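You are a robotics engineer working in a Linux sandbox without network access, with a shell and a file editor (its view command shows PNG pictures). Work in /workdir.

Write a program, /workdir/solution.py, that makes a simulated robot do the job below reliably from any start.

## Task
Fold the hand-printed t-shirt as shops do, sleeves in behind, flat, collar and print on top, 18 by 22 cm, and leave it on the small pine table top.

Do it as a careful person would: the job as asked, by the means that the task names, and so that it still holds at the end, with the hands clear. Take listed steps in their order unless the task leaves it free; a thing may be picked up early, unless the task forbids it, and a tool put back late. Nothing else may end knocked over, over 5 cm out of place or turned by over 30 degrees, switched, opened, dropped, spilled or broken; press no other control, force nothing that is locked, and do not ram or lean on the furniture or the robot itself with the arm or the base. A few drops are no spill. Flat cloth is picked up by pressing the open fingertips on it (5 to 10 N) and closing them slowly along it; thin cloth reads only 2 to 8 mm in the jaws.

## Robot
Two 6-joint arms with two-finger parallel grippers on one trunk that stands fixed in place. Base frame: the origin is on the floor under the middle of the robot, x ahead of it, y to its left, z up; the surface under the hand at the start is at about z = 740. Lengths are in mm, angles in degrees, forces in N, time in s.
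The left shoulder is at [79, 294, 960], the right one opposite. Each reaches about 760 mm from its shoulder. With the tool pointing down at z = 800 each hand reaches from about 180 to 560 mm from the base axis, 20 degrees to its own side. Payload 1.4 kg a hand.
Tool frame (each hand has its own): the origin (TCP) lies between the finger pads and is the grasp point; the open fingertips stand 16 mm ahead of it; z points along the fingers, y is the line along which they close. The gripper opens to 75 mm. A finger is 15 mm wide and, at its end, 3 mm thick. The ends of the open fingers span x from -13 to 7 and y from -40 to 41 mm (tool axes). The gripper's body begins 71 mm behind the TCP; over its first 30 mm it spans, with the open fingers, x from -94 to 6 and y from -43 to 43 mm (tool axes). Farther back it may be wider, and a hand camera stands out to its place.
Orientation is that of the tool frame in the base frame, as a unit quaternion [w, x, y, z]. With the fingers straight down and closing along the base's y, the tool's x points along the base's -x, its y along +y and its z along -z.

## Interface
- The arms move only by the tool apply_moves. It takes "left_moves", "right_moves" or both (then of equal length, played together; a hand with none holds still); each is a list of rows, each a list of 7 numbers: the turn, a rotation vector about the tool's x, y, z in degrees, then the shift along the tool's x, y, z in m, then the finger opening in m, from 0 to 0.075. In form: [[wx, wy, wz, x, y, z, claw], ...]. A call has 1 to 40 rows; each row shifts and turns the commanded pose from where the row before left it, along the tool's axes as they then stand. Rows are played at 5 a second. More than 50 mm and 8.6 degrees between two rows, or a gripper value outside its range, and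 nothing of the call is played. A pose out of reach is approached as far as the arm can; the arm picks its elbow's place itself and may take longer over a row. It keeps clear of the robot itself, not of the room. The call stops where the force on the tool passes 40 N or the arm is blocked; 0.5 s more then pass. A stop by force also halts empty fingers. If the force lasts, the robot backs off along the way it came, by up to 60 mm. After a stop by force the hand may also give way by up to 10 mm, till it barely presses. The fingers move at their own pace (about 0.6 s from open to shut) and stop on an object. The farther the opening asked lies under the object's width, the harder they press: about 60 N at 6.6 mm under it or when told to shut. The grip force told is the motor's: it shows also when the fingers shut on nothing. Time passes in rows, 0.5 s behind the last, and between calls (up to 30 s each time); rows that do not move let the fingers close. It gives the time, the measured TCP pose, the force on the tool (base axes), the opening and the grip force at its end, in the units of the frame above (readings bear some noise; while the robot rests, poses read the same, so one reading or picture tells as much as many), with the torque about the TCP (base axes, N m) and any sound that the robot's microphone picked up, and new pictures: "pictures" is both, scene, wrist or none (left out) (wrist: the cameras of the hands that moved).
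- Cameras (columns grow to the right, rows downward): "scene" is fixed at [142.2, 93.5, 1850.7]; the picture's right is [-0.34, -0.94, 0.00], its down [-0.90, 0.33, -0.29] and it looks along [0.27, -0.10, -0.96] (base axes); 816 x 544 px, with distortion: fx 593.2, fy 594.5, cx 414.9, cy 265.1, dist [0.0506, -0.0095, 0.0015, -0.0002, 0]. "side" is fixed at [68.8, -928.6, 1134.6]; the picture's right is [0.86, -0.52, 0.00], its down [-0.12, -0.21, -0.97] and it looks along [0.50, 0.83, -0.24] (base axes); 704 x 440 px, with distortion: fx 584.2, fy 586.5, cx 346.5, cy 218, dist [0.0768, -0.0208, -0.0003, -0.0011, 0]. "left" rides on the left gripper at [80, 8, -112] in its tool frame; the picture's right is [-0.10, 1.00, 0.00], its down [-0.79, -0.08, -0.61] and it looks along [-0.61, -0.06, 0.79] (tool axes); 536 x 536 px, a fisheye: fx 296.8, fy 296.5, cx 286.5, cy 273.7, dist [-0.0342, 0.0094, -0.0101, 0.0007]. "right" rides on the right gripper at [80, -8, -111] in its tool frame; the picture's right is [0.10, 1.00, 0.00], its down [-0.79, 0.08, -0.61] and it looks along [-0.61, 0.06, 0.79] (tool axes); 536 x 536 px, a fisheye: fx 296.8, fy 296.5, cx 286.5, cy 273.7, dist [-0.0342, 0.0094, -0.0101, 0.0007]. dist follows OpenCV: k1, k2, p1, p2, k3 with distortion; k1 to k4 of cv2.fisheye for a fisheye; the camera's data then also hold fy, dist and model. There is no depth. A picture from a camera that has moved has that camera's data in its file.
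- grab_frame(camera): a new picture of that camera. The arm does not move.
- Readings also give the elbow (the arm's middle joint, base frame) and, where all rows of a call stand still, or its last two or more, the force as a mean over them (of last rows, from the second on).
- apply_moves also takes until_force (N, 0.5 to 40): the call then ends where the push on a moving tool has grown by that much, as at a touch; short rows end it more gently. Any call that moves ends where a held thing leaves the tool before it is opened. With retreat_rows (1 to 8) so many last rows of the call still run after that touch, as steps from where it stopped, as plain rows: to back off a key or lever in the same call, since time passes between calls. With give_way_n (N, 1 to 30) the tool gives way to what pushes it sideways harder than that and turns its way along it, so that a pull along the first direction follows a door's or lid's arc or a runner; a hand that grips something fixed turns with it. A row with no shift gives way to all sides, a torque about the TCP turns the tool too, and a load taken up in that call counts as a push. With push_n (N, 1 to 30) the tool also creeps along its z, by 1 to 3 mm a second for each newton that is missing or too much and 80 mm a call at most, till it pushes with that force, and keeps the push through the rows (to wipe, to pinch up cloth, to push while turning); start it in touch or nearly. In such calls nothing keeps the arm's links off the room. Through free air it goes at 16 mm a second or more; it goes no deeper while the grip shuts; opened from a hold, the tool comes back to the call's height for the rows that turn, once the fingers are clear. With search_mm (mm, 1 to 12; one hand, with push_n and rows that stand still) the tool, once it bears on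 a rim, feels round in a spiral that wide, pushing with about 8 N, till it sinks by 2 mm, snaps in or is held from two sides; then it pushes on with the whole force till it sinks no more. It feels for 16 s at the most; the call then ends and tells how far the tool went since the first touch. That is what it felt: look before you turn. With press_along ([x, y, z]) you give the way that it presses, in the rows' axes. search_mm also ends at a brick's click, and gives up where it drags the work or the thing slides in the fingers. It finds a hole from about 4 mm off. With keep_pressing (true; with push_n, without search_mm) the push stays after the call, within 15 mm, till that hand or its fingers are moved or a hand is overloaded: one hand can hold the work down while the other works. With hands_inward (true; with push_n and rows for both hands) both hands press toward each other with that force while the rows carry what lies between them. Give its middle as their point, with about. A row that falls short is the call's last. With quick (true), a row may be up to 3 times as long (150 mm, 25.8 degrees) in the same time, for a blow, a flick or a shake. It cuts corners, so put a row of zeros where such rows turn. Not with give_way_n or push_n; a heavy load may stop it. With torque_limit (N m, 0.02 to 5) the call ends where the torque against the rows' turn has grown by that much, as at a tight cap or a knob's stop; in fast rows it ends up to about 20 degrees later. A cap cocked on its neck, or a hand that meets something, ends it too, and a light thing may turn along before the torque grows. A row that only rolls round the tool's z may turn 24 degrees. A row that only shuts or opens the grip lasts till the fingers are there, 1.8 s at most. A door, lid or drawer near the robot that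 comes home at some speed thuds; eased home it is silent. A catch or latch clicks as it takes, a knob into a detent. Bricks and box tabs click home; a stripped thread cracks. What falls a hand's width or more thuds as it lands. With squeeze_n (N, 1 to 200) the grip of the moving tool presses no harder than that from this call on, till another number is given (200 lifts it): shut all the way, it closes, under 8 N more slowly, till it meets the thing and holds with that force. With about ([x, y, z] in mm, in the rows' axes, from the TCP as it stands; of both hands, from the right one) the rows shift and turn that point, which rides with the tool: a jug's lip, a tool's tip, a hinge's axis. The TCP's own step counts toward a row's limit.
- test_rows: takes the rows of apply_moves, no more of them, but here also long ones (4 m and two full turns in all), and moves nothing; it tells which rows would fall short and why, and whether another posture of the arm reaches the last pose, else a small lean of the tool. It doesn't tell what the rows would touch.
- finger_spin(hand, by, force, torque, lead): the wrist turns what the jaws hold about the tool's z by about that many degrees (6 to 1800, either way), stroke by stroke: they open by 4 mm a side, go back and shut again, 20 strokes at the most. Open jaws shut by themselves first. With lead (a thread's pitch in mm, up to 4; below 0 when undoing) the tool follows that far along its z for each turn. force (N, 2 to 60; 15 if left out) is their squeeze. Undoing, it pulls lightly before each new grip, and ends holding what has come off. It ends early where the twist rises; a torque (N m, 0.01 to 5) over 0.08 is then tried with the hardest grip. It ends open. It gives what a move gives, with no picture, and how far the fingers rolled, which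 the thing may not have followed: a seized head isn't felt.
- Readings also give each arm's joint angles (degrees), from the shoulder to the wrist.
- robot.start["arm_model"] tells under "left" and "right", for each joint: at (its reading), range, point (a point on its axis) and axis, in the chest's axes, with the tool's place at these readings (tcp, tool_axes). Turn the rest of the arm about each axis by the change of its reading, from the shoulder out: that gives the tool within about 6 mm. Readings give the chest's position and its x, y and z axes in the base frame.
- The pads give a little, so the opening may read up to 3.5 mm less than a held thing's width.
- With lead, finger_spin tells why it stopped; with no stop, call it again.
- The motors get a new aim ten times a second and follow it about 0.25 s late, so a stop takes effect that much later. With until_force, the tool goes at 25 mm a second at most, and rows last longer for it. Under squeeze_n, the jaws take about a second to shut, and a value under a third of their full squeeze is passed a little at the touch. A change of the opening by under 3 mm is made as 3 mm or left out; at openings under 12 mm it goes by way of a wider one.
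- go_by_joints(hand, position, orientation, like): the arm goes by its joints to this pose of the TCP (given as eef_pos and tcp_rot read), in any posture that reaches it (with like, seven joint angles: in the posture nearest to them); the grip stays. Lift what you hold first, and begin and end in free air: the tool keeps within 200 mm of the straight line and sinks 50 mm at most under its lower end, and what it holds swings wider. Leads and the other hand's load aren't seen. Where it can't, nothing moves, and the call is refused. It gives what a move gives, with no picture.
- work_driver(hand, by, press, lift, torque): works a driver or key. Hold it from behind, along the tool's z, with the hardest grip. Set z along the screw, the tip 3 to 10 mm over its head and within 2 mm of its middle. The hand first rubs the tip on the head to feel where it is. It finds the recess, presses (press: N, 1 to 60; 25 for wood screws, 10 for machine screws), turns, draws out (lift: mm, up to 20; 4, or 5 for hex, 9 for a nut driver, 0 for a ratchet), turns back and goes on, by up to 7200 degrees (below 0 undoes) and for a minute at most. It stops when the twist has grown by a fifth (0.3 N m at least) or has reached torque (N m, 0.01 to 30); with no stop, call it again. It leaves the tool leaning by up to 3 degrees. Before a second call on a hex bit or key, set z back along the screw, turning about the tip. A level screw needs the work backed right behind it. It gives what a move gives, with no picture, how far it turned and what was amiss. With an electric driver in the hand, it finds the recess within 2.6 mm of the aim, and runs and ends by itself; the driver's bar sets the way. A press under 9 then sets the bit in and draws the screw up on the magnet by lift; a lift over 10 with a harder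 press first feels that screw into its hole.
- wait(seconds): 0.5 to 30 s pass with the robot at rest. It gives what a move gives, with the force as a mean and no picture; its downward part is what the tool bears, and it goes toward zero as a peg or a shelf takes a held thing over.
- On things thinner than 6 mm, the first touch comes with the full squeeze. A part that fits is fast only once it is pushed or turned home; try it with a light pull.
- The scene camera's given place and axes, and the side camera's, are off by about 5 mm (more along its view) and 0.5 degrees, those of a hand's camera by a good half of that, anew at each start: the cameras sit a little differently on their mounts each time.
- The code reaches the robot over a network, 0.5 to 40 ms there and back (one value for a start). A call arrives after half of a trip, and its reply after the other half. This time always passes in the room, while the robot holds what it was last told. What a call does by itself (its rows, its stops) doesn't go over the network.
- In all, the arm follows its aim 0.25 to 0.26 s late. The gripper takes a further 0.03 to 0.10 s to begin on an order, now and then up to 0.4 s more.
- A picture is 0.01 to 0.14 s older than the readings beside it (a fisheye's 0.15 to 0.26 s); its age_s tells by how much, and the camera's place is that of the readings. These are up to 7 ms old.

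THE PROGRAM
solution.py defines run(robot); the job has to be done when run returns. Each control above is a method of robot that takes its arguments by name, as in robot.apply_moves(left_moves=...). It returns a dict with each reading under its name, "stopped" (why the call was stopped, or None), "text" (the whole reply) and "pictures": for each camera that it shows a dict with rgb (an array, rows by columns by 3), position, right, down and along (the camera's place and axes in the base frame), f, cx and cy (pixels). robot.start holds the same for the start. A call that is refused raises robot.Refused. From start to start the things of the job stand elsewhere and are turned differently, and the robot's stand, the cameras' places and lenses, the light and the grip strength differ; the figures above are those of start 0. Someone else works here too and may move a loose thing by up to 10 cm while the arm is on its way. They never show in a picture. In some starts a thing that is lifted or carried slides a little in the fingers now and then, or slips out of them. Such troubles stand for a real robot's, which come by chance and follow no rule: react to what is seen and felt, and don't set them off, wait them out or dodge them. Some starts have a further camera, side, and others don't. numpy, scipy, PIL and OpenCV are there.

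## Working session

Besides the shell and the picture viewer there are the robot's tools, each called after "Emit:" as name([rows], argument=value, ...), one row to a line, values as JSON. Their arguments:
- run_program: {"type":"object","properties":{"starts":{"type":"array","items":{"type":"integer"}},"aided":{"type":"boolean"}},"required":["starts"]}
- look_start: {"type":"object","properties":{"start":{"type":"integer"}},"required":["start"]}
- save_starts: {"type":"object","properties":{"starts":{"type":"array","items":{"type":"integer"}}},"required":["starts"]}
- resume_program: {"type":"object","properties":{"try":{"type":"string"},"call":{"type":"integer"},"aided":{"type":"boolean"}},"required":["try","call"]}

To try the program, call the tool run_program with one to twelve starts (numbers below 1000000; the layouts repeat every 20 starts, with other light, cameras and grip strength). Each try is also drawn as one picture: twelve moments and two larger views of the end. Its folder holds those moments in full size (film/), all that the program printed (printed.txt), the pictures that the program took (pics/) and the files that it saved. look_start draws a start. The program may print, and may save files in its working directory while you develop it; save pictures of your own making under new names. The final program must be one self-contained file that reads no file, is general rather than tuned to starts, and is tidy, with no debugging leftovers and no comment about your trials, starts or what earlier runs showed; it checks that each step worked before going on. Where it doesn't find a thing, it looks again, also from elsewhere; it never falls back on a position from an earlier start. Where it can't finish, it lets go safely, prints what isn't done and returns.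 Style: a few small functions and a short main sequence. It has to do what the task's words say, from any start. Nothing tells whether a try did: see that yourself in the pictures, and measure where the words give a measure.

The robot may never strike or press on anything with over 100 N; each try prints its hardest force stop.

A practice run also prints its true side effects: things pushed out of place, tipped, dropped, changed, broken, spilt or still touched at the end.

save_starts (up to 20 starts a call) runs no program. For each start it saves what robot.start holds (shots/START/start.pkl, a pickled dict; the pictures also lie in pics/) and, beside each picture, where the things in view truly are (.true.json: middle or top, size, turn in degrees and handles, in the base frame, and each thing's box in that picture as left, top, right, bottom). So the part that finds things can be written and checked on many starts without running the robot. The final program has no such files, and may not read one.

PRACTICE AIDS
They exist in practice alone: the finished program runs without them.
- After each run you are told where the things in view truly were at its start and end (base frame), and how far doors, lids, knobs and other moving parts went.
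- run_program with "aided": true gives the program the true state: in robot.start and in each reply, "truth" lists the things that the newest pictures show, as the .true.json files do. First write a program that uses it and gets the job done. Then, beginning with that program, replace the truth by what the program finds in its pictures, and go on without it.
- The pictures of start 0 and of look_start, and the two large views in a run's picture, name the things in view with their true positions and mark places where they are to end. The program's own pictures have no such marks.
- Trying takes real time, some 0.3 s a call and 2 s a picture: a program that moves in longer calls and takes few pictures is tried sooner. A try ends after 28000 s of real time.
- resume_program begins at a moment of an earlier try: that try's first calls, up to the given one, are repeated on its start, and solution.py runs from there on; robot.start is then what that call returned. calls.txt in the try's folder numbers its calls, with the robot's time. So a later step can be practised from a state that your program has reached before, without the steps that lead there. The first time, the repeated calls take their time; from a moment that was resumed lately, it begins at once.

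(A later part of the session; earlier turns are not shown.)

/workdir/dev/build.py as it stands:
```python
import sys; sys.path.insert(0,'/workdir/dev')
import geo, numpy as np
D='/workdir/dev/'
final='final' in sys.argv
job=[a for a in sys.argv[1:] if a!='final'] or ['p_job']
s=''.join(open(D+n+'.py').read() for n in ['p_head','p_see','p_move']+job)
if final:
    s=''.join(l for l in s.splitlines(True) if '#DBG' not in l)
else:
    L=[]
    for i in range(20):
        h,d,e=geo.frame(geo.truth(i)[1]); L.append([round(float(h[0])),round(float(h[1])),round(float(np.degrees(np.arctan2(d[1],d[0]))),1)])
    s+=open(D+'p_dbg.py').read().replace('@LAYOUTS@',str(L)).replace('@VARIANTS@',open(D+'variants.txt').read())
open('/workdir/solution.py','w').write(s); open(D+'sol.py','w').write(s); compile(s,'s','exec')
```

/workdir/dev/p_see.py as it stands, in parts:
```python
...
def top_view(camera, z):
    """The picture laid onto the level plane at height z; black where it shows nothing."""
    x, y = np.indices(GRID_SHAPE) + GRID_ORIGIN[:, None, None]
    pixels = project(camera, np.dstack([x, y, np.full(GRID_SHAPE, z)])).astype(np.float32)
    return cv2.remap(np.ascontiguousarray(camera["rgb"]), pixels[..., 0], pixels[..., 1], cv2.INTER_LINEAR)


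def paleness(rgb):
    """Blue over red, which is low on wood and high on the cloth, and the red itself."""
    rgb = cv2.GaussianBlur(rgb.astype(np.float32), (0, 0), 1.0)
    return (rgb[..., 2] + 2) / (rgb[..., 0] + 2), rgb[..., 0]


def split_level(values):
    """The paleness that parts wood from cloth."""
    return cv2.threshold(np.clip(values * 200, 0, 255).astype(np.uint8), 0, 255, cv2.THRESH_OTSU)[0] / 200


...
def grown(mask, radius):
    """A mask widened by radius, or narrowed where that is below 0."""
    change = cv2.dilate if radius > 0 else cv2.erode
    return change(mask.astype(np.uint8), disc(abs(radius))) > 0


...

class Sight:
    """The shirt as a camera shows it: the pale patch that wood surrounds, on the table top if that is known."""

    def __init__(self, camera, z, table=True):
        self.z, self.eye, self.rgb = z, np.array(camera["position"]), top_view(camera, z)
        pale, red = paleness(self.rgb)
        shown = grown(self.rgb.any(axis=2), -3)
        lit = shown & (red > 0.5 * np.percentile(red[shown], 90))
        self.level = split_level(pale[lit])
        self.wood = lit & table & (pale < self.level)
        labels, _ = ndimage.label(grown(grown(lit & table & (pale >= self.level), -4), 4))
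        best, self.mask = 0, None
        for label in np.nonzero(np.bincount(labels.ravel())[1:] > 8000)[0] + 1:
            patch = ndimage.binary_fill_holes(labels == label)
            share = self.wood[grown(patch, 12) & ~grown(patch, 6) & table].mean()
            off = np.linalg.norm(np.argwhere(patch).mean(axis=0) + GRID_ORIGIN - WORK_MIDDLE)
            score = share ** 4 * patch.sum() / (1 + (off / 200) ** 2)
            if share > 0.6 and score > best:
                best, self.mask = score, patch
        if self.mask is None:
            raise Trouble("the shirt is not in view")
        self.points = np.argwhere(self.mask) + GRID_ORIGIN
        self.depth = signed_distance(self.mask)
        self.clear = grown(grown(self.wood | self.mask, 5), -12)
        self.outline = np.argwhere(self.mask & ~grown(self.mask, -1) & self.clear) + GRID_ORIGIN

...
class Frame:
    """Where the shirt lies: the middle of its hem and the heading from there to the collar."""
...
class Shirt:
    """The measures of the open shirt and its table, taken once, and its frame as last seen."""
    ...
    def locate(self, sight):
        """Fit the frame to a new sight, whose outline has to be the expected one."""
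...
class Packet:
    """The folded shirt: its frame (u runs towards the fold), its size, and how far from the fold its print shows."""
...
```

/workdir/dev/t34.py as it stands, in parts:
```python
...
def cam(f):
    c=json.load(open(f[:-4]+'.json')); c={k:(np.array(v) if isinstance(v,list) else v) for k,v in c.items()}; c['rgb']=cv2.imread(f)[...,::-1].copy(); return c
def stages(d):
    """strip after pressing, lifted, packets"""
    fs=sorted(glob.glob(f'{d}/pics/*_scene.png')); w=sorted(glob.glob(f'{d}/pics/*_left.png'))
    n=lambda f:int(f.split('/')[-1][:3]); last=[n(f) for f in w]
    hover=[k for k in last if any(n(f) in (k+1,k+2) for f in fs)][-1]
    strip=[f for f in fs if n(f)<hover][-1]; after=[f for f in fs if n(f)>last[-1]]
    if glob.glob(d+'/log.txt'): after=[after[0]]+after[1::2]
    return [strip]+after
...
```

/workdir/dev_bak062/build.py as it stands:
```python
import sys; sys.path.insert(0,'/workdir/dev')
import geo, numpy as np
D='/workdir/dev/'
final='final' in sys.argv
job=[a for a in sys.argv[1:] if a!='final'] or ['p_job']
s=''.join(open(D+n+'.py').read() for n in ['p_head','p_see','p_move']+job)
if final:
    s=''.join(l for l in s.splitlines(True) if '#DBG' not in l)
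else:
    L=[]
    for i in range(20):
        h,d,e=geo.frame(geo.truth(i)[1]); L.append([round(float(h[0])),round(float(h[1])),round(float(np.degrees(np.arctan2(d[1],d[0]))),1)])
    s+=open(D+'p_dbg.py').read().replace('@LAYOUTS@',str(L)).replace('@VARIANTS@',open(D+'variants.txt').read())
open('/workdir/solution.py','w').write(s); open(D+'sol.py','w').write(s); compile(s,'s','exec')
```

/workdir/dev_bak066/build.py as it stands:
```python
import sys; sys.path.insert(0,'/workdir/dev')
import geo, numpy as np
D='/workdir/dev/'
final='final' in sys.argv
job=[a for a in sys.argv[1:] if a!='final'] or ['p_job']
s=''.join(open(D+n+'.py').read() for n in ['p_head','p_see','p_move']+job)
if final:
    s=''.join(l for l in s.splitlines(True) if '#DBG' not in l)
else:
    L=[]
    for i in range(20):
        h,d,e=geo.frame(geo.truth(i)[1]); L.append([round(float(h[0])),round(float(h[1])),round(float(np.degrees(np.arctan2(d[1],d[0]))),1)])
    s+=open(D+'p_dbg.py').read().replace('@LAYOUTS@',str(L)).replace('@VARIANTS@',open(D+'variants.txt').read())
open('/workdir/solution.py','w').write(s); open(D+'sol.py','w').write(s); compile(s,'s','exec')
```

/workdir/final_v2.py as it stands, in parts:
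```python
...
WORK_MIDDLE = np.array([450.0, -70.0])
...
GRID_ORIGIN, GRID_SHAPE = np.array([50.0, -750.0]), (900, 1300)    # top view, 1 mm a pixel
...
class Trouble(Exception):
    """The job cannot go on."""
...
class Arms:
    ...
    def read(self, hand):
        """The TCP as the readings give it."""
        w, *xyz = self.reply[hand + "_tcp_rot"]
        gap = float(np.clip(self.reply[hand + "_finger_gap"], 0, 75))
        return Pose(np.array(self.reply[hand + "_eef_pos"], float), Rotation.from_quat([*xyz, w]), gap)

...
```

View /workdir/dev/a.png

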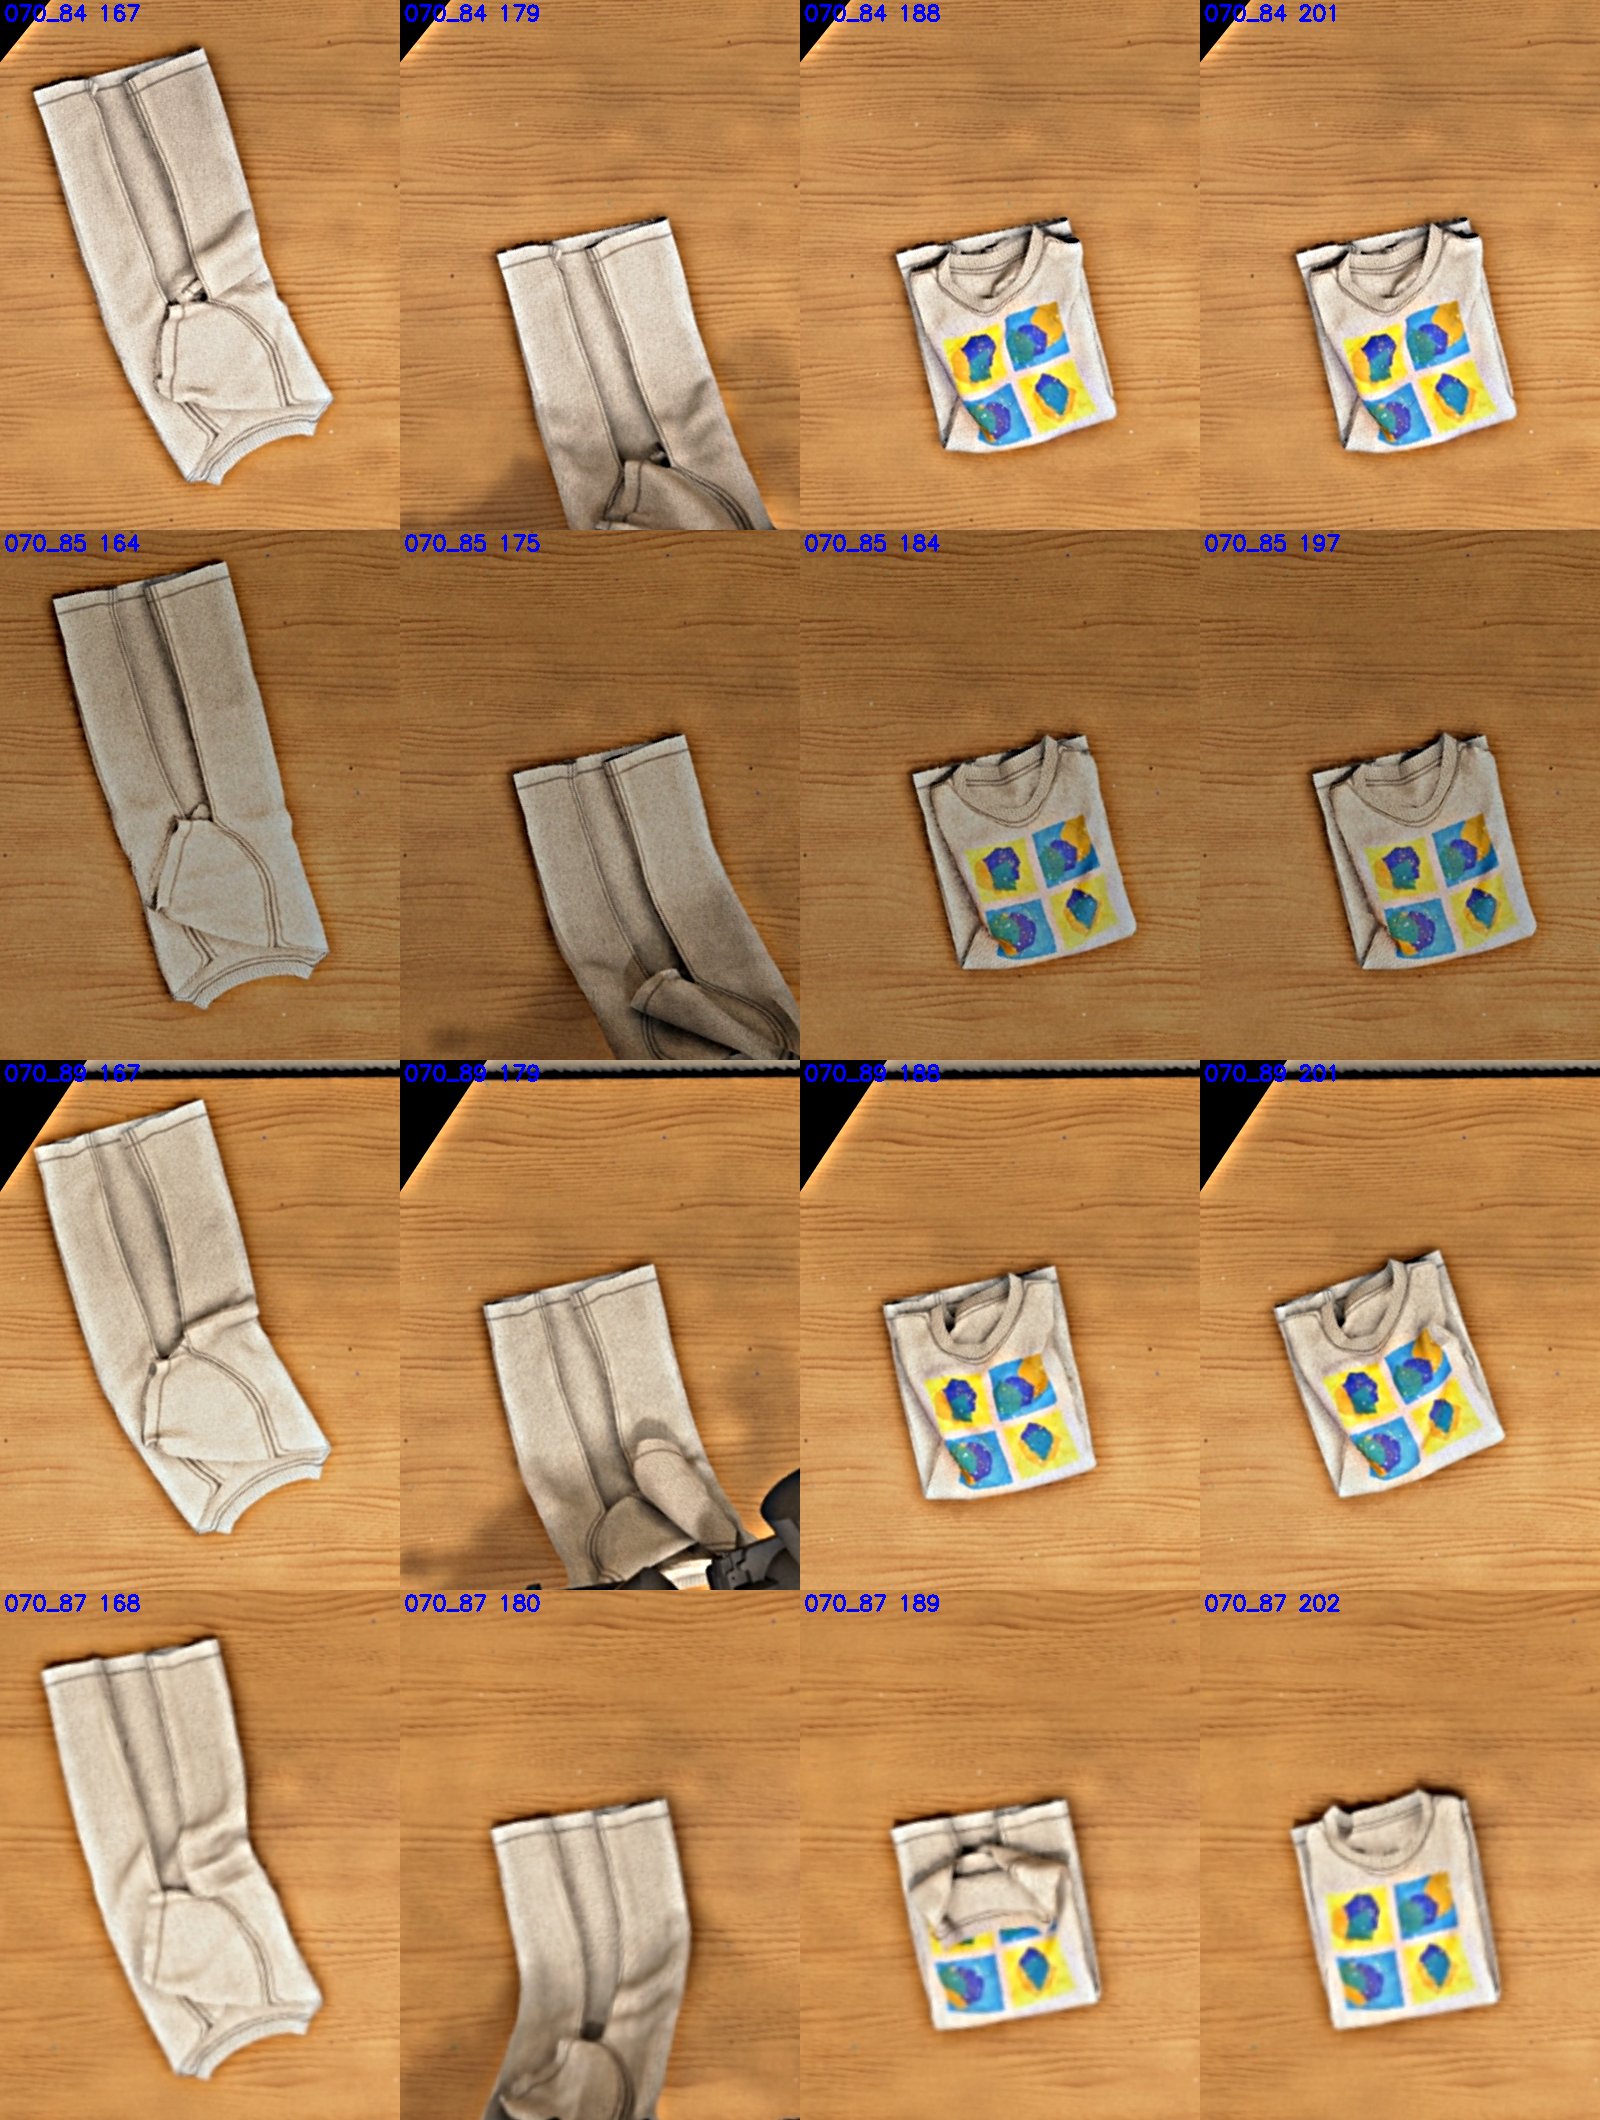

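```bash
cd /workdir; cp final_v2.py dev/old_sol.py; python3 - <<'EOF'
p='/workdir/dev/p_see.py'; s=open(p).read()
old=s[s.index('class Sight:'):s.index('        self.points = np.argwhere(self.mask) + GRID_ORIGIN')]
new='''def patch_on_wood(cloth, wood, table):
    """Of the patches of cloth that wood surrounds, a large one near the place of work."""
    labels, _ = ndimage.label(grown(grown(cloth, -4), 4))
    best, mask = 0, None
    for label in np.nonzero(np.bincount(labels.ravel())[1:] > 8000)[0] + 1:
        patch = ndimage.binary_fill_holes(labels == label)
        share = wood[grown(patch, 12) & ~grown(patch, 6) & table].mean()
        off = np.linalg.norm(np.argwhere(patch).mean(axis=0) + GRID_ORIGIN - WORK_MIDDLE)
        score = share ** 4 * patch.sum() / (1 + (off / 200) ** 2)
        if share > 0.6 and score > best:
            best, mask = score, patch
    if mask is None:
        raise Trouble("the shirt is not in view")
    return mask


class Sight:
    """The shirt as a camera shows it: the pale patch that wood surrounds, on the table top if that is known."""

    def __init__(self, camera, z, table=True):
        self.z, self.eye, self.rgb = z, np.array(camera["position"]), top_view(camera, z)
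        pale, red = paleness(self.rgb)
        shown = grown(self.rgb.any(axis=2), -3)
        lit = shown & (red > 0.5 * np.percentile(red[shown], 90))
        self.level = split_level(pale[lit])
        for _ in range(2):    # the second time with the level midway between this shirt and the wood around it
            self.wood = lit & table & (pale < self.level)
            self.mask = patch_on_wood(lit & table & ~self.wood, self.wood, table)
            self.level = (np.median(pale[self.mask]) + np.median(pale[self.wood & grown(self.mask, 30)])) / 2
'''
s=s.replace(old,new); open(p,'w').write(s)
EOF
python3 dev/build.py final; cat > dev/t40.py <<'EOF'
import sys; sys.path.insert(0,'/workdir/dev')
from t34 import *
import old_sol as O, sol as N
from multiprocessing import Pool
def run(d):
    fs=sorted(glob.glob(d+'/pics/*_scene.png')); out=[]
    first=fs[1] if len(fs)>1 else fs[0]
    r=[]
    for M in (O,N):
        try: sh=M.Shirt(M.Sight(cam(first),743)); r.append(sh)
        except Exception as e: r.append(None)
    if None in r: return d,'first',[x is None for x in r]
    a,b=r; out=[b.length-a.length,b.reach['left']-a.reach['left'],b.reach['right']-a.reach['right'],b.table_front-a.table_front,(a.table^b.table).sum()/1000]
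    if len(fs)>3 and not d.endswith('59'):
        P=[M.Packet(M.Sight(cam(fs[-1]),743,sh.table)) for M,sh in zip((O,N),r)]
        out+=[P[1].width-P[0].width,P[1].length-P[0].length,P[1].print_reach-P[0].print_reach]
        st=stages(d)[0]; S=[M.Sight(cam(st),743,sh.table) for M,sh in zip((O,N),r)]
        out+=[(S[0].mask^S[1].mask).sum()/len(S[0].outline)]
    else: out+=[np.nan]*4
    return d,'ok',out
ds=[d for r in ('063','067','068','070') for d in sorted(glob.glob(f'/workdir/runs/{r}_*'))]+sorted(glob.glob('/workdir/shots/*'))
with Pool(4) as p: R=p.map(run,ds)
for d,k,o in R:
    if k!='ok': print(d,k,o)
A=np.array([o for d,k,o in R if k=='ok']); np.set_printoptions(precision=1,suppress=True)
print('len body sleeve front table | w l p | strip'); print(np.nanpercentile(A,[0,5,50,95,100],axis=0))
sh=N.Shirt(N.Sight(cam('/workdir/runs/070_start93/pics/004_scene.png'),743)); sh.folded_sides=[-1,1]; sh.frame=N.Frame((320,100),-91)
s=N.Sight(cam('/workdir/runs/070_start93/pics/120_scene.png'),743,sh.table); sh.locate(s); print('93 ok',sh.crease,s.level,s.mask.sum())
EOF
time python3 dev/t40.py
```

```text
/workdir/shots/1 first [True, True]
/workdir/shots/1001 first [True, False]
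/workdir/shots/1006 first [True, True]
/workdir/shots/1007 first [True, True]
/workdir/shots/1008 first [True, True]
/workdir/shots/1009 first [True, True]
/workdir/shots/1010 first [True, True]
/workdir/shots/1011 first [True, True]
/workdir/shots/1012 first [True, True]
/workdir/shots/1014 first [True, True]
/workdir/shots/1015 first [True, True]
/workdir/shots/1016 first [True, True]
/workdir/shots/1017 first [True, True]
/workdir/shots/1018 first [True, True]
/workdir/shots/1019 first [True, True]
/workdir/shots/1020 first [True, True]
/workdir/shots/1021 first [True, True]
/workdir/shots/1023 first [True, True]
/workdir/shots/1025 first [True, True]
/workdir/shots/1026 first [True, True]
/workdir/shots/1029 first [True, True]
/workdir/shots/1030 first [True, True]
/workdir/shots/1031 first [True, True]
/workdir/shots/1033 first [True, True]
/workdir/shots/1034 first [True, True]
/workdir/shots/1038 first [True, True]
/workdir/shots/1039 first [True, True]
/workdir/shots/1041 first [True, True]
/workdir/shots/1043 first [True, True]
/workdir/shots/1045 first [True, True]
/workdir/shots/1047 first [True, True]
/workdir/shots/1048 first [True, True]
/workdir/shots/1049 first [True, True]
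/workdir/shots/1051 first [True, True]
/workdir/shots/1052 first [True, True]
/workdir/shots/1053 first [True, True]
/workdir/shots/1057 first [True, True]
/workdir/shots/1059 first [True, True]
/workdir/shots/1069 first [True, True]
/workdir/shots/1079 first [True, True]
/workdir/shots/1099 first [True, True]
/workdir/shots/11 first [True, True]
/workdir/shots/1139 first [True, True]
/workdir/shots/1159 first [True, True]
/workdir/shots/1199 first [True, True]
/workdir/shots/1219 first [True, True]
/workdir/shots/19 first [True, True]
/workdir/shots/5 first [True, True]
len body sleeve front table | w l p | strip
[[-50.8 -25.1 -38.4  -1.    0.   -3.9  -4.8  -2.    0.3]
 [ -2.9  -2.4  -1.5  -1.    0.   -2.5  -2.8  -1.5   0.4]
 [ -0.8  -0.4  -0.3   0.    0.   -1.5  -1.8  -0.9   0.6]
 [  0.4  -0.    0.4   0.    5.8  -0.8  -1.1  -0.5   1.1]
 [ 45.8   0.2  18.    1.   37.1  -0.7  -0.9  -0.4   1.6]]
93 ok 85.18204248923522 0.7610241 74345
real	3m41.721s
user	6m27.077s
sys	0m33.933s
```

```bash
cd /workdir; python3 dev/build.py final; python3 dev/names.py | head -3; awk 'length>120' solution.py; grep -n -i "DBG\|log(\|snap(\|trial\|start [0-9]" solution.py; cp solution.py final_v3.py; wc -l solution.py
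```

```text
undefined {}
unused ['run', '_', '__init__']
shirt set()
1011 solution.py
```

Emit:
run_program(starts=[96,97,98,99,100,101,102,103,104,105,106,107])

```text
start 96: the program ran to its end; ended at 263 s after 189 calls; force stops 0; side effects: none; picture: runs/071_start96/film.png
truly, at the start (base frame, mm): small pine table top top [520.0, -39.0, 740.0], turned -90.0 degrees; hand-printed t-shirt middle [499.0, -90.0, 742.0], its own corners (two of the hem, then the upper outer ends) [[291.0, -285.0, 742.0], [248.0, 45.0, 742.0], [581.0, 175.0, 743.0], [645.0, -326.0, 743.0]], the middle of its top edge [700.0, -64.0, 742.0], 100% lying open
truly, at the end (base frame, mm): small pine table top top [520.0, -39.0, 740.0], turned -90.0 degrees; hand-printed t-shirt middle [403.0, -12.0, 752.0], its own corners (two of the hem, then the upper outer ends) [[496.0, 39.0, 754.0], [497.0, -4.0, 749.0], [419.0, 47.0, 753.0], [430.0, -69.0, 757.0]], the middle of its top edge [508.0, 12.0, 747.0], 26% lying open; red boat layer middle [345.0, -550.0, 791.0], turned -90.0 degrees; green dune layer middle [388.0, -549.0, 791.0], turned -90.0 degrees; yellow sky layer middle [429.0, -550.0, 791.0], turned -90.0 degrees; blue wave layer middle [471.0, -550.0, 791.0], turned -90.0 degrees; layer stand middle [450.0, -550.0, 751.0], turned -90.0 degrees; white window layer middle [511.0, -549.0, 791.0], turned -90.0 degrees; tunnel card plinth middle [425.0, -739.0, 750.0], turned -90.0 degrees; purple cliff layer middle [555.0, -549.0, 791.0], turned -90.0 degrees
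The folded shirt measures 181 by 219 mm.

start 97: the program ran to its end; ended at 266 s after 187 calls; force stops 0; side effects: none; picture: runs/071_start97/film.png
truly, at the start (base frame, mm): small pine table top top [520.0, -89.0, 740.0], turned -90.0 degrees; hand-printed t-shirt middle [515.0, -79.0, 742.0], its own corners (two of the hem, then the upper outer ends) [[336.0, -301.0, 742.0], [247.0, 20.0, 742.0], [559.0, 194.0, 743.0], [693.0, -292.0, 743.0]], the middle of its top edge [710.0, -25.0, 742.0], 100% lying open
truly, at the end (base frame, mm): small pine table top top [520.0, -89.0, 740.0], turned -90.0 degrees; hand-printed t-shirt middle [431.0, 8.0, 753.0], its own corners (two of the hem, then the upper outer ends) [[526.0, 66.0, 756.0], [521.0, 15.0, 754.0], [474.0, 34.0, 745.0], [450.0, -42.0, 755.0]], the middle of its top edge [516.0, 46.0, 746.0], 26% lying open; red boat layer middle [345.0, -600.0, 791.0], turned -90.0 degrees; green dune layer middle [388.0, -599.0, 791.0], turned -90.0 degrees; yellow sky layer middle [429.0, -600.0, 791.0], turned -90.0 degrees; blue wave layer middle [471.0, -600.0, 791.0], turned -90.0 degrees; layer stand middle [450.0, -600.0, 751.0], turned -90.0 degrees; white window layer middle [511.0, -599.0, 791.0], turned -90.0 degrees; purple cliff layer middle [555.0, -599.0, 791.0], turned -90.0 degrees; tunnel card plinth middle [425.0, -789.0, 750.0], turned -90.0 degrees
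The folded shirt measures 186 by 211 mm.

start 98: the program ran to its end; ended at 267 s after 192 calls; force stops 0; side effects: none; picture: runs/071_start98/film.png
truly, at the start (base frame, mm): small pine table top top [470.0, -39.0, 740.0], turned -90.0 degrees; hand-printed t-shirt middle [475.0, -94.0, 742.0], its own corners (two of the hem, then the upper outer ends) [[251.0, -269.0, 742.0], [237.0, 63.0, 742.0], [580.0, 163.0, 743.0], [600.0, -341.0, 743.0]], the middle of its top edge [678.0, -85.0, 742.0], 100% lying open
truly, at the end (base frame, mm): small pine table top top [470.0, -39.0, 740.0], turned -90.0 degrees; hand-printed t-shirt middle [429.0, -22.0, 754.0], its own corners (two of the hem, then the upper outer ends) [[515.0, 50.0, 755.0], [514.0, 11.0, 754.0], [457.0, -59.0, 753.0], [459.0, -73.0, 761.0]], the middle of its top edge [526.0, 15.0, 753.0], 26% lying open; red boat layer middle [295.0, -549.0, 791.0], turned -90.0 degrees; green dune layer middle [339.0, -549.0, 791.0], turned -90.0 degrees; yellow sky layer middle [379.0, -549.0, 791.0], turned -90.0 degrees; blue wave layer middle [421.0, -549.0, 791.0], turned -90.0 degrees; layer stand middle [400.0, -549.0, 751.0], turned -90.0 degrees; white window layer middle [461.0, -549.0, 791.0], turned -90.0 degrees; purple cliff layer middle [505.0, -549.0, 791.0], turned -90.0 degrees; tunnel card plinth middle [375.0, -739.0, 750.0], turned -90.0 degrees
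The folded shirt measures 183 by 214 mm.

start 99: the program ran to its end; ended at 272 s after 192 calls; force stops 0; side effects: none; picture: runs/071_start99/film.png
truly, at the start (base frame, mm): small pine table top top [420.0, -139.0, 740.0], turned -90.0 degrees; hand-printed t-shirt middle [440.0, -186.0, 742.0], its own corners (two of the hem, then the upper outer ends) [[171.0, -282.0, 742.0], [263.0, 38.0, 742.0], [620.0, 25.0, 743.0], [481.0, -460.0, 743.0]], the middle of its top edge [635.0, -242.0, 742.0], 100% lying open; white window layer middle [411.0, -649.0, 791.0], turned -90.0 degrees
truly, at the end (base frame, mm): small pine table top top [420.0, -139.0, 740.0], turned -90.0 degrees; hand-printed t-shirt middle [424.0, -13.0, 754.0], its own corners (two of the hem, then the upper outer ends) [[521.0, 49.0, 756.0], [521.0, 6.0, 755.0], [467.0, -44.0, 749.0], [441.0, -60.0, 765.0]], the middle of its top edge [510.0, 19.0, 756.0], 25% lying open; red boat layer middle [245.0, -650.0, 791.0], turned -90.0 degrees; green dune layer middle [288.0, -649.0, 791.0], turned -90.0 degrees; yellow sky layer middle [329.0, -650.0, 791.0], turned -90.0 degrees; blue wave layer middle [371.0, -650.0, 791.0], turned -90.0 degrees; layer stand middle [350.0, -650.0, 751.0], turned -90.0 degrees; white window layer middle [411.0, -649.0, 791.0], turned -90.0 degrees; purple cliff layer middle [455.0, -649.0, 791.0], turned -90.0 degrees; tunnel card plinth middle [325.0, -839.0, 750.0], turned -90.0 degrees
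The folded shirt measures 180 by 210 mm.

start 100: the program ran to its end; ended at 268 s after 193 calls; force stops 0; side effects: none; picture: runs/071_start100/film.png
truly, at the start (base frame, mm): small pine table top top [520.0, -39.0, 740.0], turned -90.0 degrees; hand-printed t-shirt middle [479.0, -14.0, 742.0], its own corners (two of the hem, then the upper outer ends) [[226.0, -145.0, 742.0], [274.0, 184.0, 742.0], [629.0, 219.0, 743.0], [556.0, -280.0, 743.0]], the middle of its top edge [680.0, -43.0, 742.0], 100% lying open
truly, at the end (base frame, mm): small pine table top top [520.0, -39.0, 740.0], turned -90.0 degrees; hand-printed t-shirt middle [430.0, -33.0, 752.0], its own corners (two of the hem, then the upper outer ends) [[508.0, 42.0, 753.0], [529.0, -1.0, 752.0], [442.0, 22.0, 752.0], [464.0, -68.0, 753.0]], the middle of its top edge [519.0, 17.0, 747.0], 27% lying open; red boat layer middle [345.0, -550.0, 791.0], turned -90.0 degrees; green dune layer middle [388.0, -549.0, 791.0], turned -90.0 degrees; yellow sky layer middle [429.0, -550.0, 791.0], turned -90.0 degrees; blue wave layer middle [471.0, -550.0, 791.0], turned -90.0 degrees; layer stand middle [450.0, -550.0, 751.0], turned -90.0 degrees; white window layer middle [511.0, -549.0, 791.0], turned -90.0 degrees; tunnel card plinth middle [425.0, -739.0, 750.0], turned -90.0 degrees; purple cliff layer middle [555.0, -549.0, 791.0], turned -90.0 degrees
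The folded shirt measures 188 by 219 mm.

start 101: the program ran to its end; ended at 270 s after 189 calls; force stops 0; side effects: none; picture: runs/071_start101/film.png
truly, at the start (base frame, mm): small pine table top top [470.0, -139.0, 740.0], turned -90.0 degrees; hand-printed t-shirt middle [438.0, -157.0, 742.0], its own corners (two of the hem, then the upper outer ends) [[210.0, -327.0, 742.0], [204.0, 6.0, 742.0], [549.0, 97.0, 742.0], [557.0, -407.0, 742.0]], the middle of its top edge [641.0, -153.0, 742.0], 100% lying open
truly, at the end (base frame, mm): small pine table top top [470.0, -139.0, 740.0], turned -90.0 degrees; hand-printed t-shirt middle [438.0, 2.0, 752.0], its own corners (two of the hem, then the upper outer ends) [[525.0, 85.0, 761.0], [552.0, -1.0, 752.0], [465.0, 10.0, 747.0], [453.0, -52.0, 759.0]], the middle of its top edge [533.0, 26.0, 749.0], 28% lying open; red boat layer middle [295.0, -650.0, 791.0], turned -90.0 degrees; green dune layer middle [338.0, -649.0, 791.0], turned -90.0 degrees; yellow sky layer middle [379.0, -650.0, 791.0], turned -90.0 degrees; blue wave layer middle [421.0, -650.0, 791.0], turned -90.0 degrees; layer stand middle [400.0, -650.0, 751.0], turned -90.0 degrees; white window layer middle [461.0, -649.0, 791.0], turned -90.0 degrees; purple cliff layer middle [505.0, -649.0, 791.0], turned -90.0 degrees; tunnel card plinth middle [375.0, -839.0, 750.0], turned -90.0 degrees
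The folded shirt measures 197 by 212 mm.

start 102: the program ran to its end; ended at 271 s after 190 calls; force stops 0; side effects: none; picture: runs/071_start102/film.png
truly, at the start (base frame, mm): small pine table top top [570.0, -189.0, 740.0], turned -90.0 degrees; hand-printed t-shirt middle [563.0, -212.0, 742.0], its own corners (two of the hem, then the upper outer ends) [[349.0, -401.0, 742.0], [316.0, -69.0, 742.0], [653.0, 50.0, 743.0], [702.0, -452.0, 743.0]], the middle of its top edge [765.0, -193.0, 742.0], 100% lying open
truly, at the end (base frame, mm): small pine table top top [570.0, -189.0, 740.0], turned -90.0 degrees; hand-printed t-shirt middle [431.0, -54.0, 752.0], its own corners (two of the hem, then the upper outer ends) [[502.0, 34.0, 755.0], [540.0, -33.0, 750.0], [454.0, -7.0, 746.0], [474.0, -106.0, 756.0]], the middle of its top edge [513.0, 0.0, 746.0], 27% lying open; red boat layer middle [395.0, -700.0, 791.0], turned -90.0 degrees; green dune layer middle [438.0, -699.0, 791.0], turned -90.0 degrees; yellow sky layer middle [479.0, -700.0, 791.0], turned -90.0 degrees; blue wave layer middle [521.0, -700.0, 791.0], turned -90.0 degrees; layer stand middle [500.0, -700.0, 751.0], turned -90.0 degrees; white window layer middle [561.0, -699.0, 791.0], turned -90.0 degrees
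The folded shirt measures 189 by 214 mm.

start 103: the program ran to its end; ended at 265 s after 189 calls; force stops 0; side effects: none; picture: runs/071_start103/film.png
truly, at the start (base frame, mm): small pine table top top [470.0, -39.0, 740.0], turned -90.0 degrees; hand-printed t-shirt middle [440.0, -80.0, 742.0], its own corners (two of the hem, then the upper outer ends) [[228.0, -271.0, 742.0], [192.0, 60.0, 742.0], [527.0, 183.0, 743.0], [582.0, -319.0, 743.0]], the middle of its top edge [642.0, -58.0, 742.0], 100% lying open
truly, at the end (base frame, mm): small pine table top top [470.0, -39.0, 740.0], turned -90.0 degrees; hand-printed t-shirt middle [425.0, -8.0, 752.0], its own corners (two of the hem, then the upper outer ends) [[512.0, 61.0, 755.0], [516.0, 19.0, 749.0], [478.0, 1.0, 748.0], [455.0, -59.0, 754.0]], the middle of its top edge [520.0, 31.0, 747.0], 26% lying open; red boat layer middle [295.0, -550.0, 791.0], turned -90.0 degrees; green dune layer middle [338.0, -549.0, 791.0], turned -90.0 degrees; yellow sky layer middle [379.0, -550.0, 791.0], turned -90.0 degrees; blue wave layer middle [421.0, -550.0, 791.0], turned -90.0 degrees; layer stand middle [400.0, -550.0, 751.0], turned -90.0 degrees; white window layer middle [461.0, -549.0, 791.0], turned -90.0 degrees; purple cliff layer middle [505.0, -549.0, 791.0], turned -90.0 degrees; tunnel card plinth middle [375.0, -739.0, 750.0], turned -90.0 degrees
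The folded shirt measures 183 by 218 mm.

start 104: the program ran to its end; ended at 261 s after 187 calls; force stops 0; side effects: none; picture: runs/071_start104/film.png
truly, at the start (base frame, mm): small pine table top top [520.0, -89.0, 740.0], turned -90.0 degrees; hand-printed t-shirt middle [511.0, -146.0, 742.0], its own corners (two of the hem, then the upper outer ends) [[304.0, -342.0, 742.0], [259.0, -12.0, 742.0], [591.0, 119.0, 743.0], [658.0, -381.0, 742.0]], the middle of its top edge [712.0, -119.0, 742.0], 100% lying open
truly, at the end (base frame, mm): small pine table top top [520.0, -89.0, 740.0], turned -90.0 degrees; hand-printed t-shirt middle [422.0, -12.0, 753.0], its own corners (two of the hem, then the upper outer ends) [[503.0, 57.0, 753.0], [516.0, 7.0, 752.0], [447.0, 42.0, 761.0], [453.0, -55.0, 756.0]], the middle of its top edge [514.0, 33.0, 750.0], 27% lying open; red boat layer middle [345.0, -600.0, 791.0], turned -90.0 degrees; green dune layer middle [388.0, -599.0, 791.0], turned -90.0 degrees; yellow sky layer middle [429.0, -600.0, 791.0], turned -90.0 degrees; blue wave layer middle [471.0, -600.0, 791.0], turned -90.0 degrees; layer stand middle [450.0, -600.0, 751.0], turned -90.0 degrees; white window layer middle [511.0, -599.0, 791.0], turned -90.0 degrees; purple cliff layer middle [555.0, -599.0, 791.0], turned -90.0 degrees; tunnel card plinth middle [425.0, -789.0, 750.0], turned -90.0 degrees
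The folded shirt measures 183 by 216 mm.

start 105: the program ran to its end; ended at 282 s after 203 calls; force stops 0; side effects: none; picture: runs/071_start105/film.png
truly, at the start (base frame, mm): small pine table top top [470.0, -39.0, 740.0], turned -90.0 degrees; hand-printed t-shirt middle [474.0, -1.0, 742.0], its own corners (two of the hem, then the upper outer ends) [[281.0, -211.0, 742.0], [213.0, 115.0, 742.0], [534.0, 269.0, 743.0], [638.0, -224.0, 743.0]], the middle of its top edge [673.0, 41.0, 742.0], 100% lying open
truly, at the end (base frame, mm): small pine table top top [470.0, -39.0, 740.0], turned -90.0 degrees; hand-printed t-shirt middle [448.0, -16.0, 753.0], its own corners (two of the hem, then the upper outer ends) [[532.0, 50.0, 752.0], [538.0, 10.0, 750.0], [466.0, 46.0, 749.0], [483.0, -68.0, 757.0]], the middle of its top edge [548.0, 23.0, 747.0], 25% lying open; red boat layer middle [295.0, -549.0, 791.0], turned -90.0 degrees; green dune layer middle [339.0, -549.0, 791.0], turned -90.0 degrees; yellow sky layer middle [379.0, -549.0, 791.0], turned -90.0 degrees; blue wave layer middle [421.0, -549.0, 791.0], turned -90.0 degrees; layer stand middle [400.0, -549.0, 751.0], turned -90.0 degrees; white window layer middle [461.0, -549.0, 791.0], turned -90.0 degrees; tunnel card plinth middle [375.0, -739.0, 750.0], turned -90.0 degrees; purple cliff layer middle [505.0, -549.0, 791.0], turned -90.0 degrees
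Trying again: a hand did not catch the cloth.
The folded shirt measures 178 by 218 mm.

start 106: the program ran to its end; ended at 265 s after 188 calls; force stops 0; side effects: none; picture: runs/071_start106/film.png
truly, at the start (base frame, mm): small pine table top top [520.0, -39.0, 740.0], turned -90.0 degrees; hand-printed t-shirt middle [518.0, -67.0, 742.0], its own corners (two of the hem, then the upper outer ends) [[262.0, -192.0, 742.0], [318.0, 136.0, 742.0], [674.0, 162.0, 743.0], [588.0, -335.0, 743.0]], the middle of its top edge [718.0, -102.0, 742.0], 100% lying open
truly, at the end (base frame, mm): small pine table top top [520.0, -39.0, 740.0], turned -90.0 degrees; hand-printed t-shirt middle [417.0, -42.0, 752.0], its own corners (two of the hem, then the upper outer ends) [[505.0, 40.0, 752.0], [518.0, -5.0, 754.0], [412.0, 18.0, 755.0], [440.0, -81.0, 758.0]], the middle of its top edge [505.0, 7.0, 748.0], 26% lying open; red boat layer middle [345.0, -550.0, 791.0], turned -90.0 degrees; green dune layer middle [388.0, -549.0, 791.0], turned -90.0 degrees; yellow sky layer middle [429.0, -550.0, 791.0], turned -90.0 degrees; blue wave layer middle [471.0, -550.0, 791.0], turned -90.0 degrees; layer stand middle [450.0, -550.0, 751.0], turned -90.0 degrees; white window layer middle [511.0, -549.0, 791.0], turned -90.0 degrees; tunnel card plinth middle [425.0, -739.0, 750.0], turned -90.0 degrees; purple cliff layer middle [555.0, -549.0, 791.0], turned -90.0 degrees
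The folded shirt measures 177 by 217 mm.

start 107: the program ran to its end; ended at 264 s after 187 calls; force stops 0; side effects: none; picture: runs/071_start107/film.png
truly, at the start (base frame, mm): small pine table top top [470.0, -139.0, 740.0], turned -90.0 degrees; hand-printed t-shirt middle [484.0, -85.0, 742.0], its own corners (two of the hem, then the upper outer ends) [[259.0, -259.0, 742.0], [247.0, 73.0, 742.0], [590.0, 171.0, 743.0], [608.0, -333.0, 743.0]], the middle of its top edge [687.0, -78.0, 742.0], 100% lying open
truly, at the end (base frame, mm): small pine table top top [470.0, -139.0, 740.0], turned -90.0 degrees; hand-printed t-shirt middle [449.0, 7.0, 753.0], its own corners (two of the hem, then the upper outer ends) [[542.0, 63.0, 755.0], [545.0, 20.0, 750.0], [474.0, 43.0, 748.0], [477.0, -48.0, 755.0]], the middle of its top edge [550.0, 38.0, 748.0], 25% lying open; red boat layer middle [295.0, -650.0, 791.0], turned -90.0 degrees; green dune layer middle [338.0, -649.0, 791.0], turned -90.0 degrees; yellow sky layer middle [379.0, -650.0, 791.0], turned -90.0 degrees; blue wave layer middle [421.0, -650.0, 791.0], turned -90.0 degrees; layer stand middle [400.0, -650.0, 751.0], turned -90.0 degrees; white window layer middle [461.0, -649.0, 791.0], turned -90.0 degrees; purple cliff layer middle [505.0, -649.0, 791.0], turned -90.0 degrees; tunnel card plinth middle [375.0, -839.0, 750.0], turned -90.0 degrees
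The folded shirt measures 182 by 220 mm.
```

```bash
cd /workdir; python3 dev/t8.py 071; echo; python3 dev/t36.py 071
```

```text
071_start96 181 x 219 p136; 071_start97 186 x 211 p129; 071_start98 183 x 214 p127; 071_start99 180 x 210 p131; 071_start100 188 x 219 p132; 071_start101 197 x 212 p133; 071_start102 189 x 214 p126; 071_start103 183 x 218 p135; 071_start104 183 x 216 p137; 071_start105 178 x 218 p131; 071_start106 177 x 217 p121; 071_start107 182 x 220 p134; 
071_100 strip [176, 185, 176, 176] low -159 bend -10 hem -157 | final 188 x 219 turn   5 blue v  11 u 127 edges ((-91, 96), (-83, 102), (-74, 106))
071_101 strip [190, 185, 167, 165] low -168 bend  12 hem -166 | final 197 x 212 turn   4 blue v   1 u 126 edges ((-104, 94), (-94, 97), (-85, 93))
071_102 strip [183, 181, 164, 161] low -155 bend -11 hem -153 | final 189 x 214 turn   8 blue v   7 u 131 edges ((-95, 93), (-87, 101), (-73, 102))
071_103 strip [179, 181, 170, 176] low -164 bend  12 hem -166 | final 183 x 218 turn   7 blue v   4 u 125 edges ((-92, 93), (-82, 104), (-74, 108))
071_104 strip [177, 183, 183, 178] low -162 bend   8 hem -164 | final 183 x 216 turn   6 blue v  -7 u 115 edges ((-96, 91), (-84, 98), (-78, 103))
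071_105 strip [173, 177, 172, 169] low -165 bend   5 hem -165 | final 178 x 218 turn   4 blue v   9 u 121 edges ((-87, 92), (-82, 99), (-75, 101))
071_106 strip [176, 176, 162, 169] low -157 bend -13 hem -158 | final 177 x 217 turn   6 blue v   3 u 142 edges ((-88, 91), (-78, 101), (-71, 104))
071_107 strip [177, 178, 171, 173] low -169 bend  11 hem -171 | final 182 x 220 turn   6 blue v  -5 u 128 edges ((-95, 88), (-85, 98), (-78, 99))
/071_96 strip [179, 181, 178, 168] low -169 bend   3 hem -172 | final 181 x 219 turn   3 blue v  -2 u 119 edges ((-86, 96), (-80, 99), (-73, 102))
/071_97 strip [175, 183, 176, 180] low -166 bend  14 hem -170 | final 186 x 211 turn   8 blue v  -7 u 127 edges ((-98, 93), (-86, 101), (-77, 105))
/071_98 strip [174, 173, 169, 170] low -161 bend  -7 hem -163 | final 183 x 214 turn   6 blue v  10 u 126 edges ((-85, 98), (-78, 99), (-69, 104))
/071_99 strip [176, 180, 178, 174] low -162 bend  10 hem -166 | final 180 x 210 turn   2 blue v   5 u 132 edges ((-87, 91), (-82, 96), (-82, 94))
```

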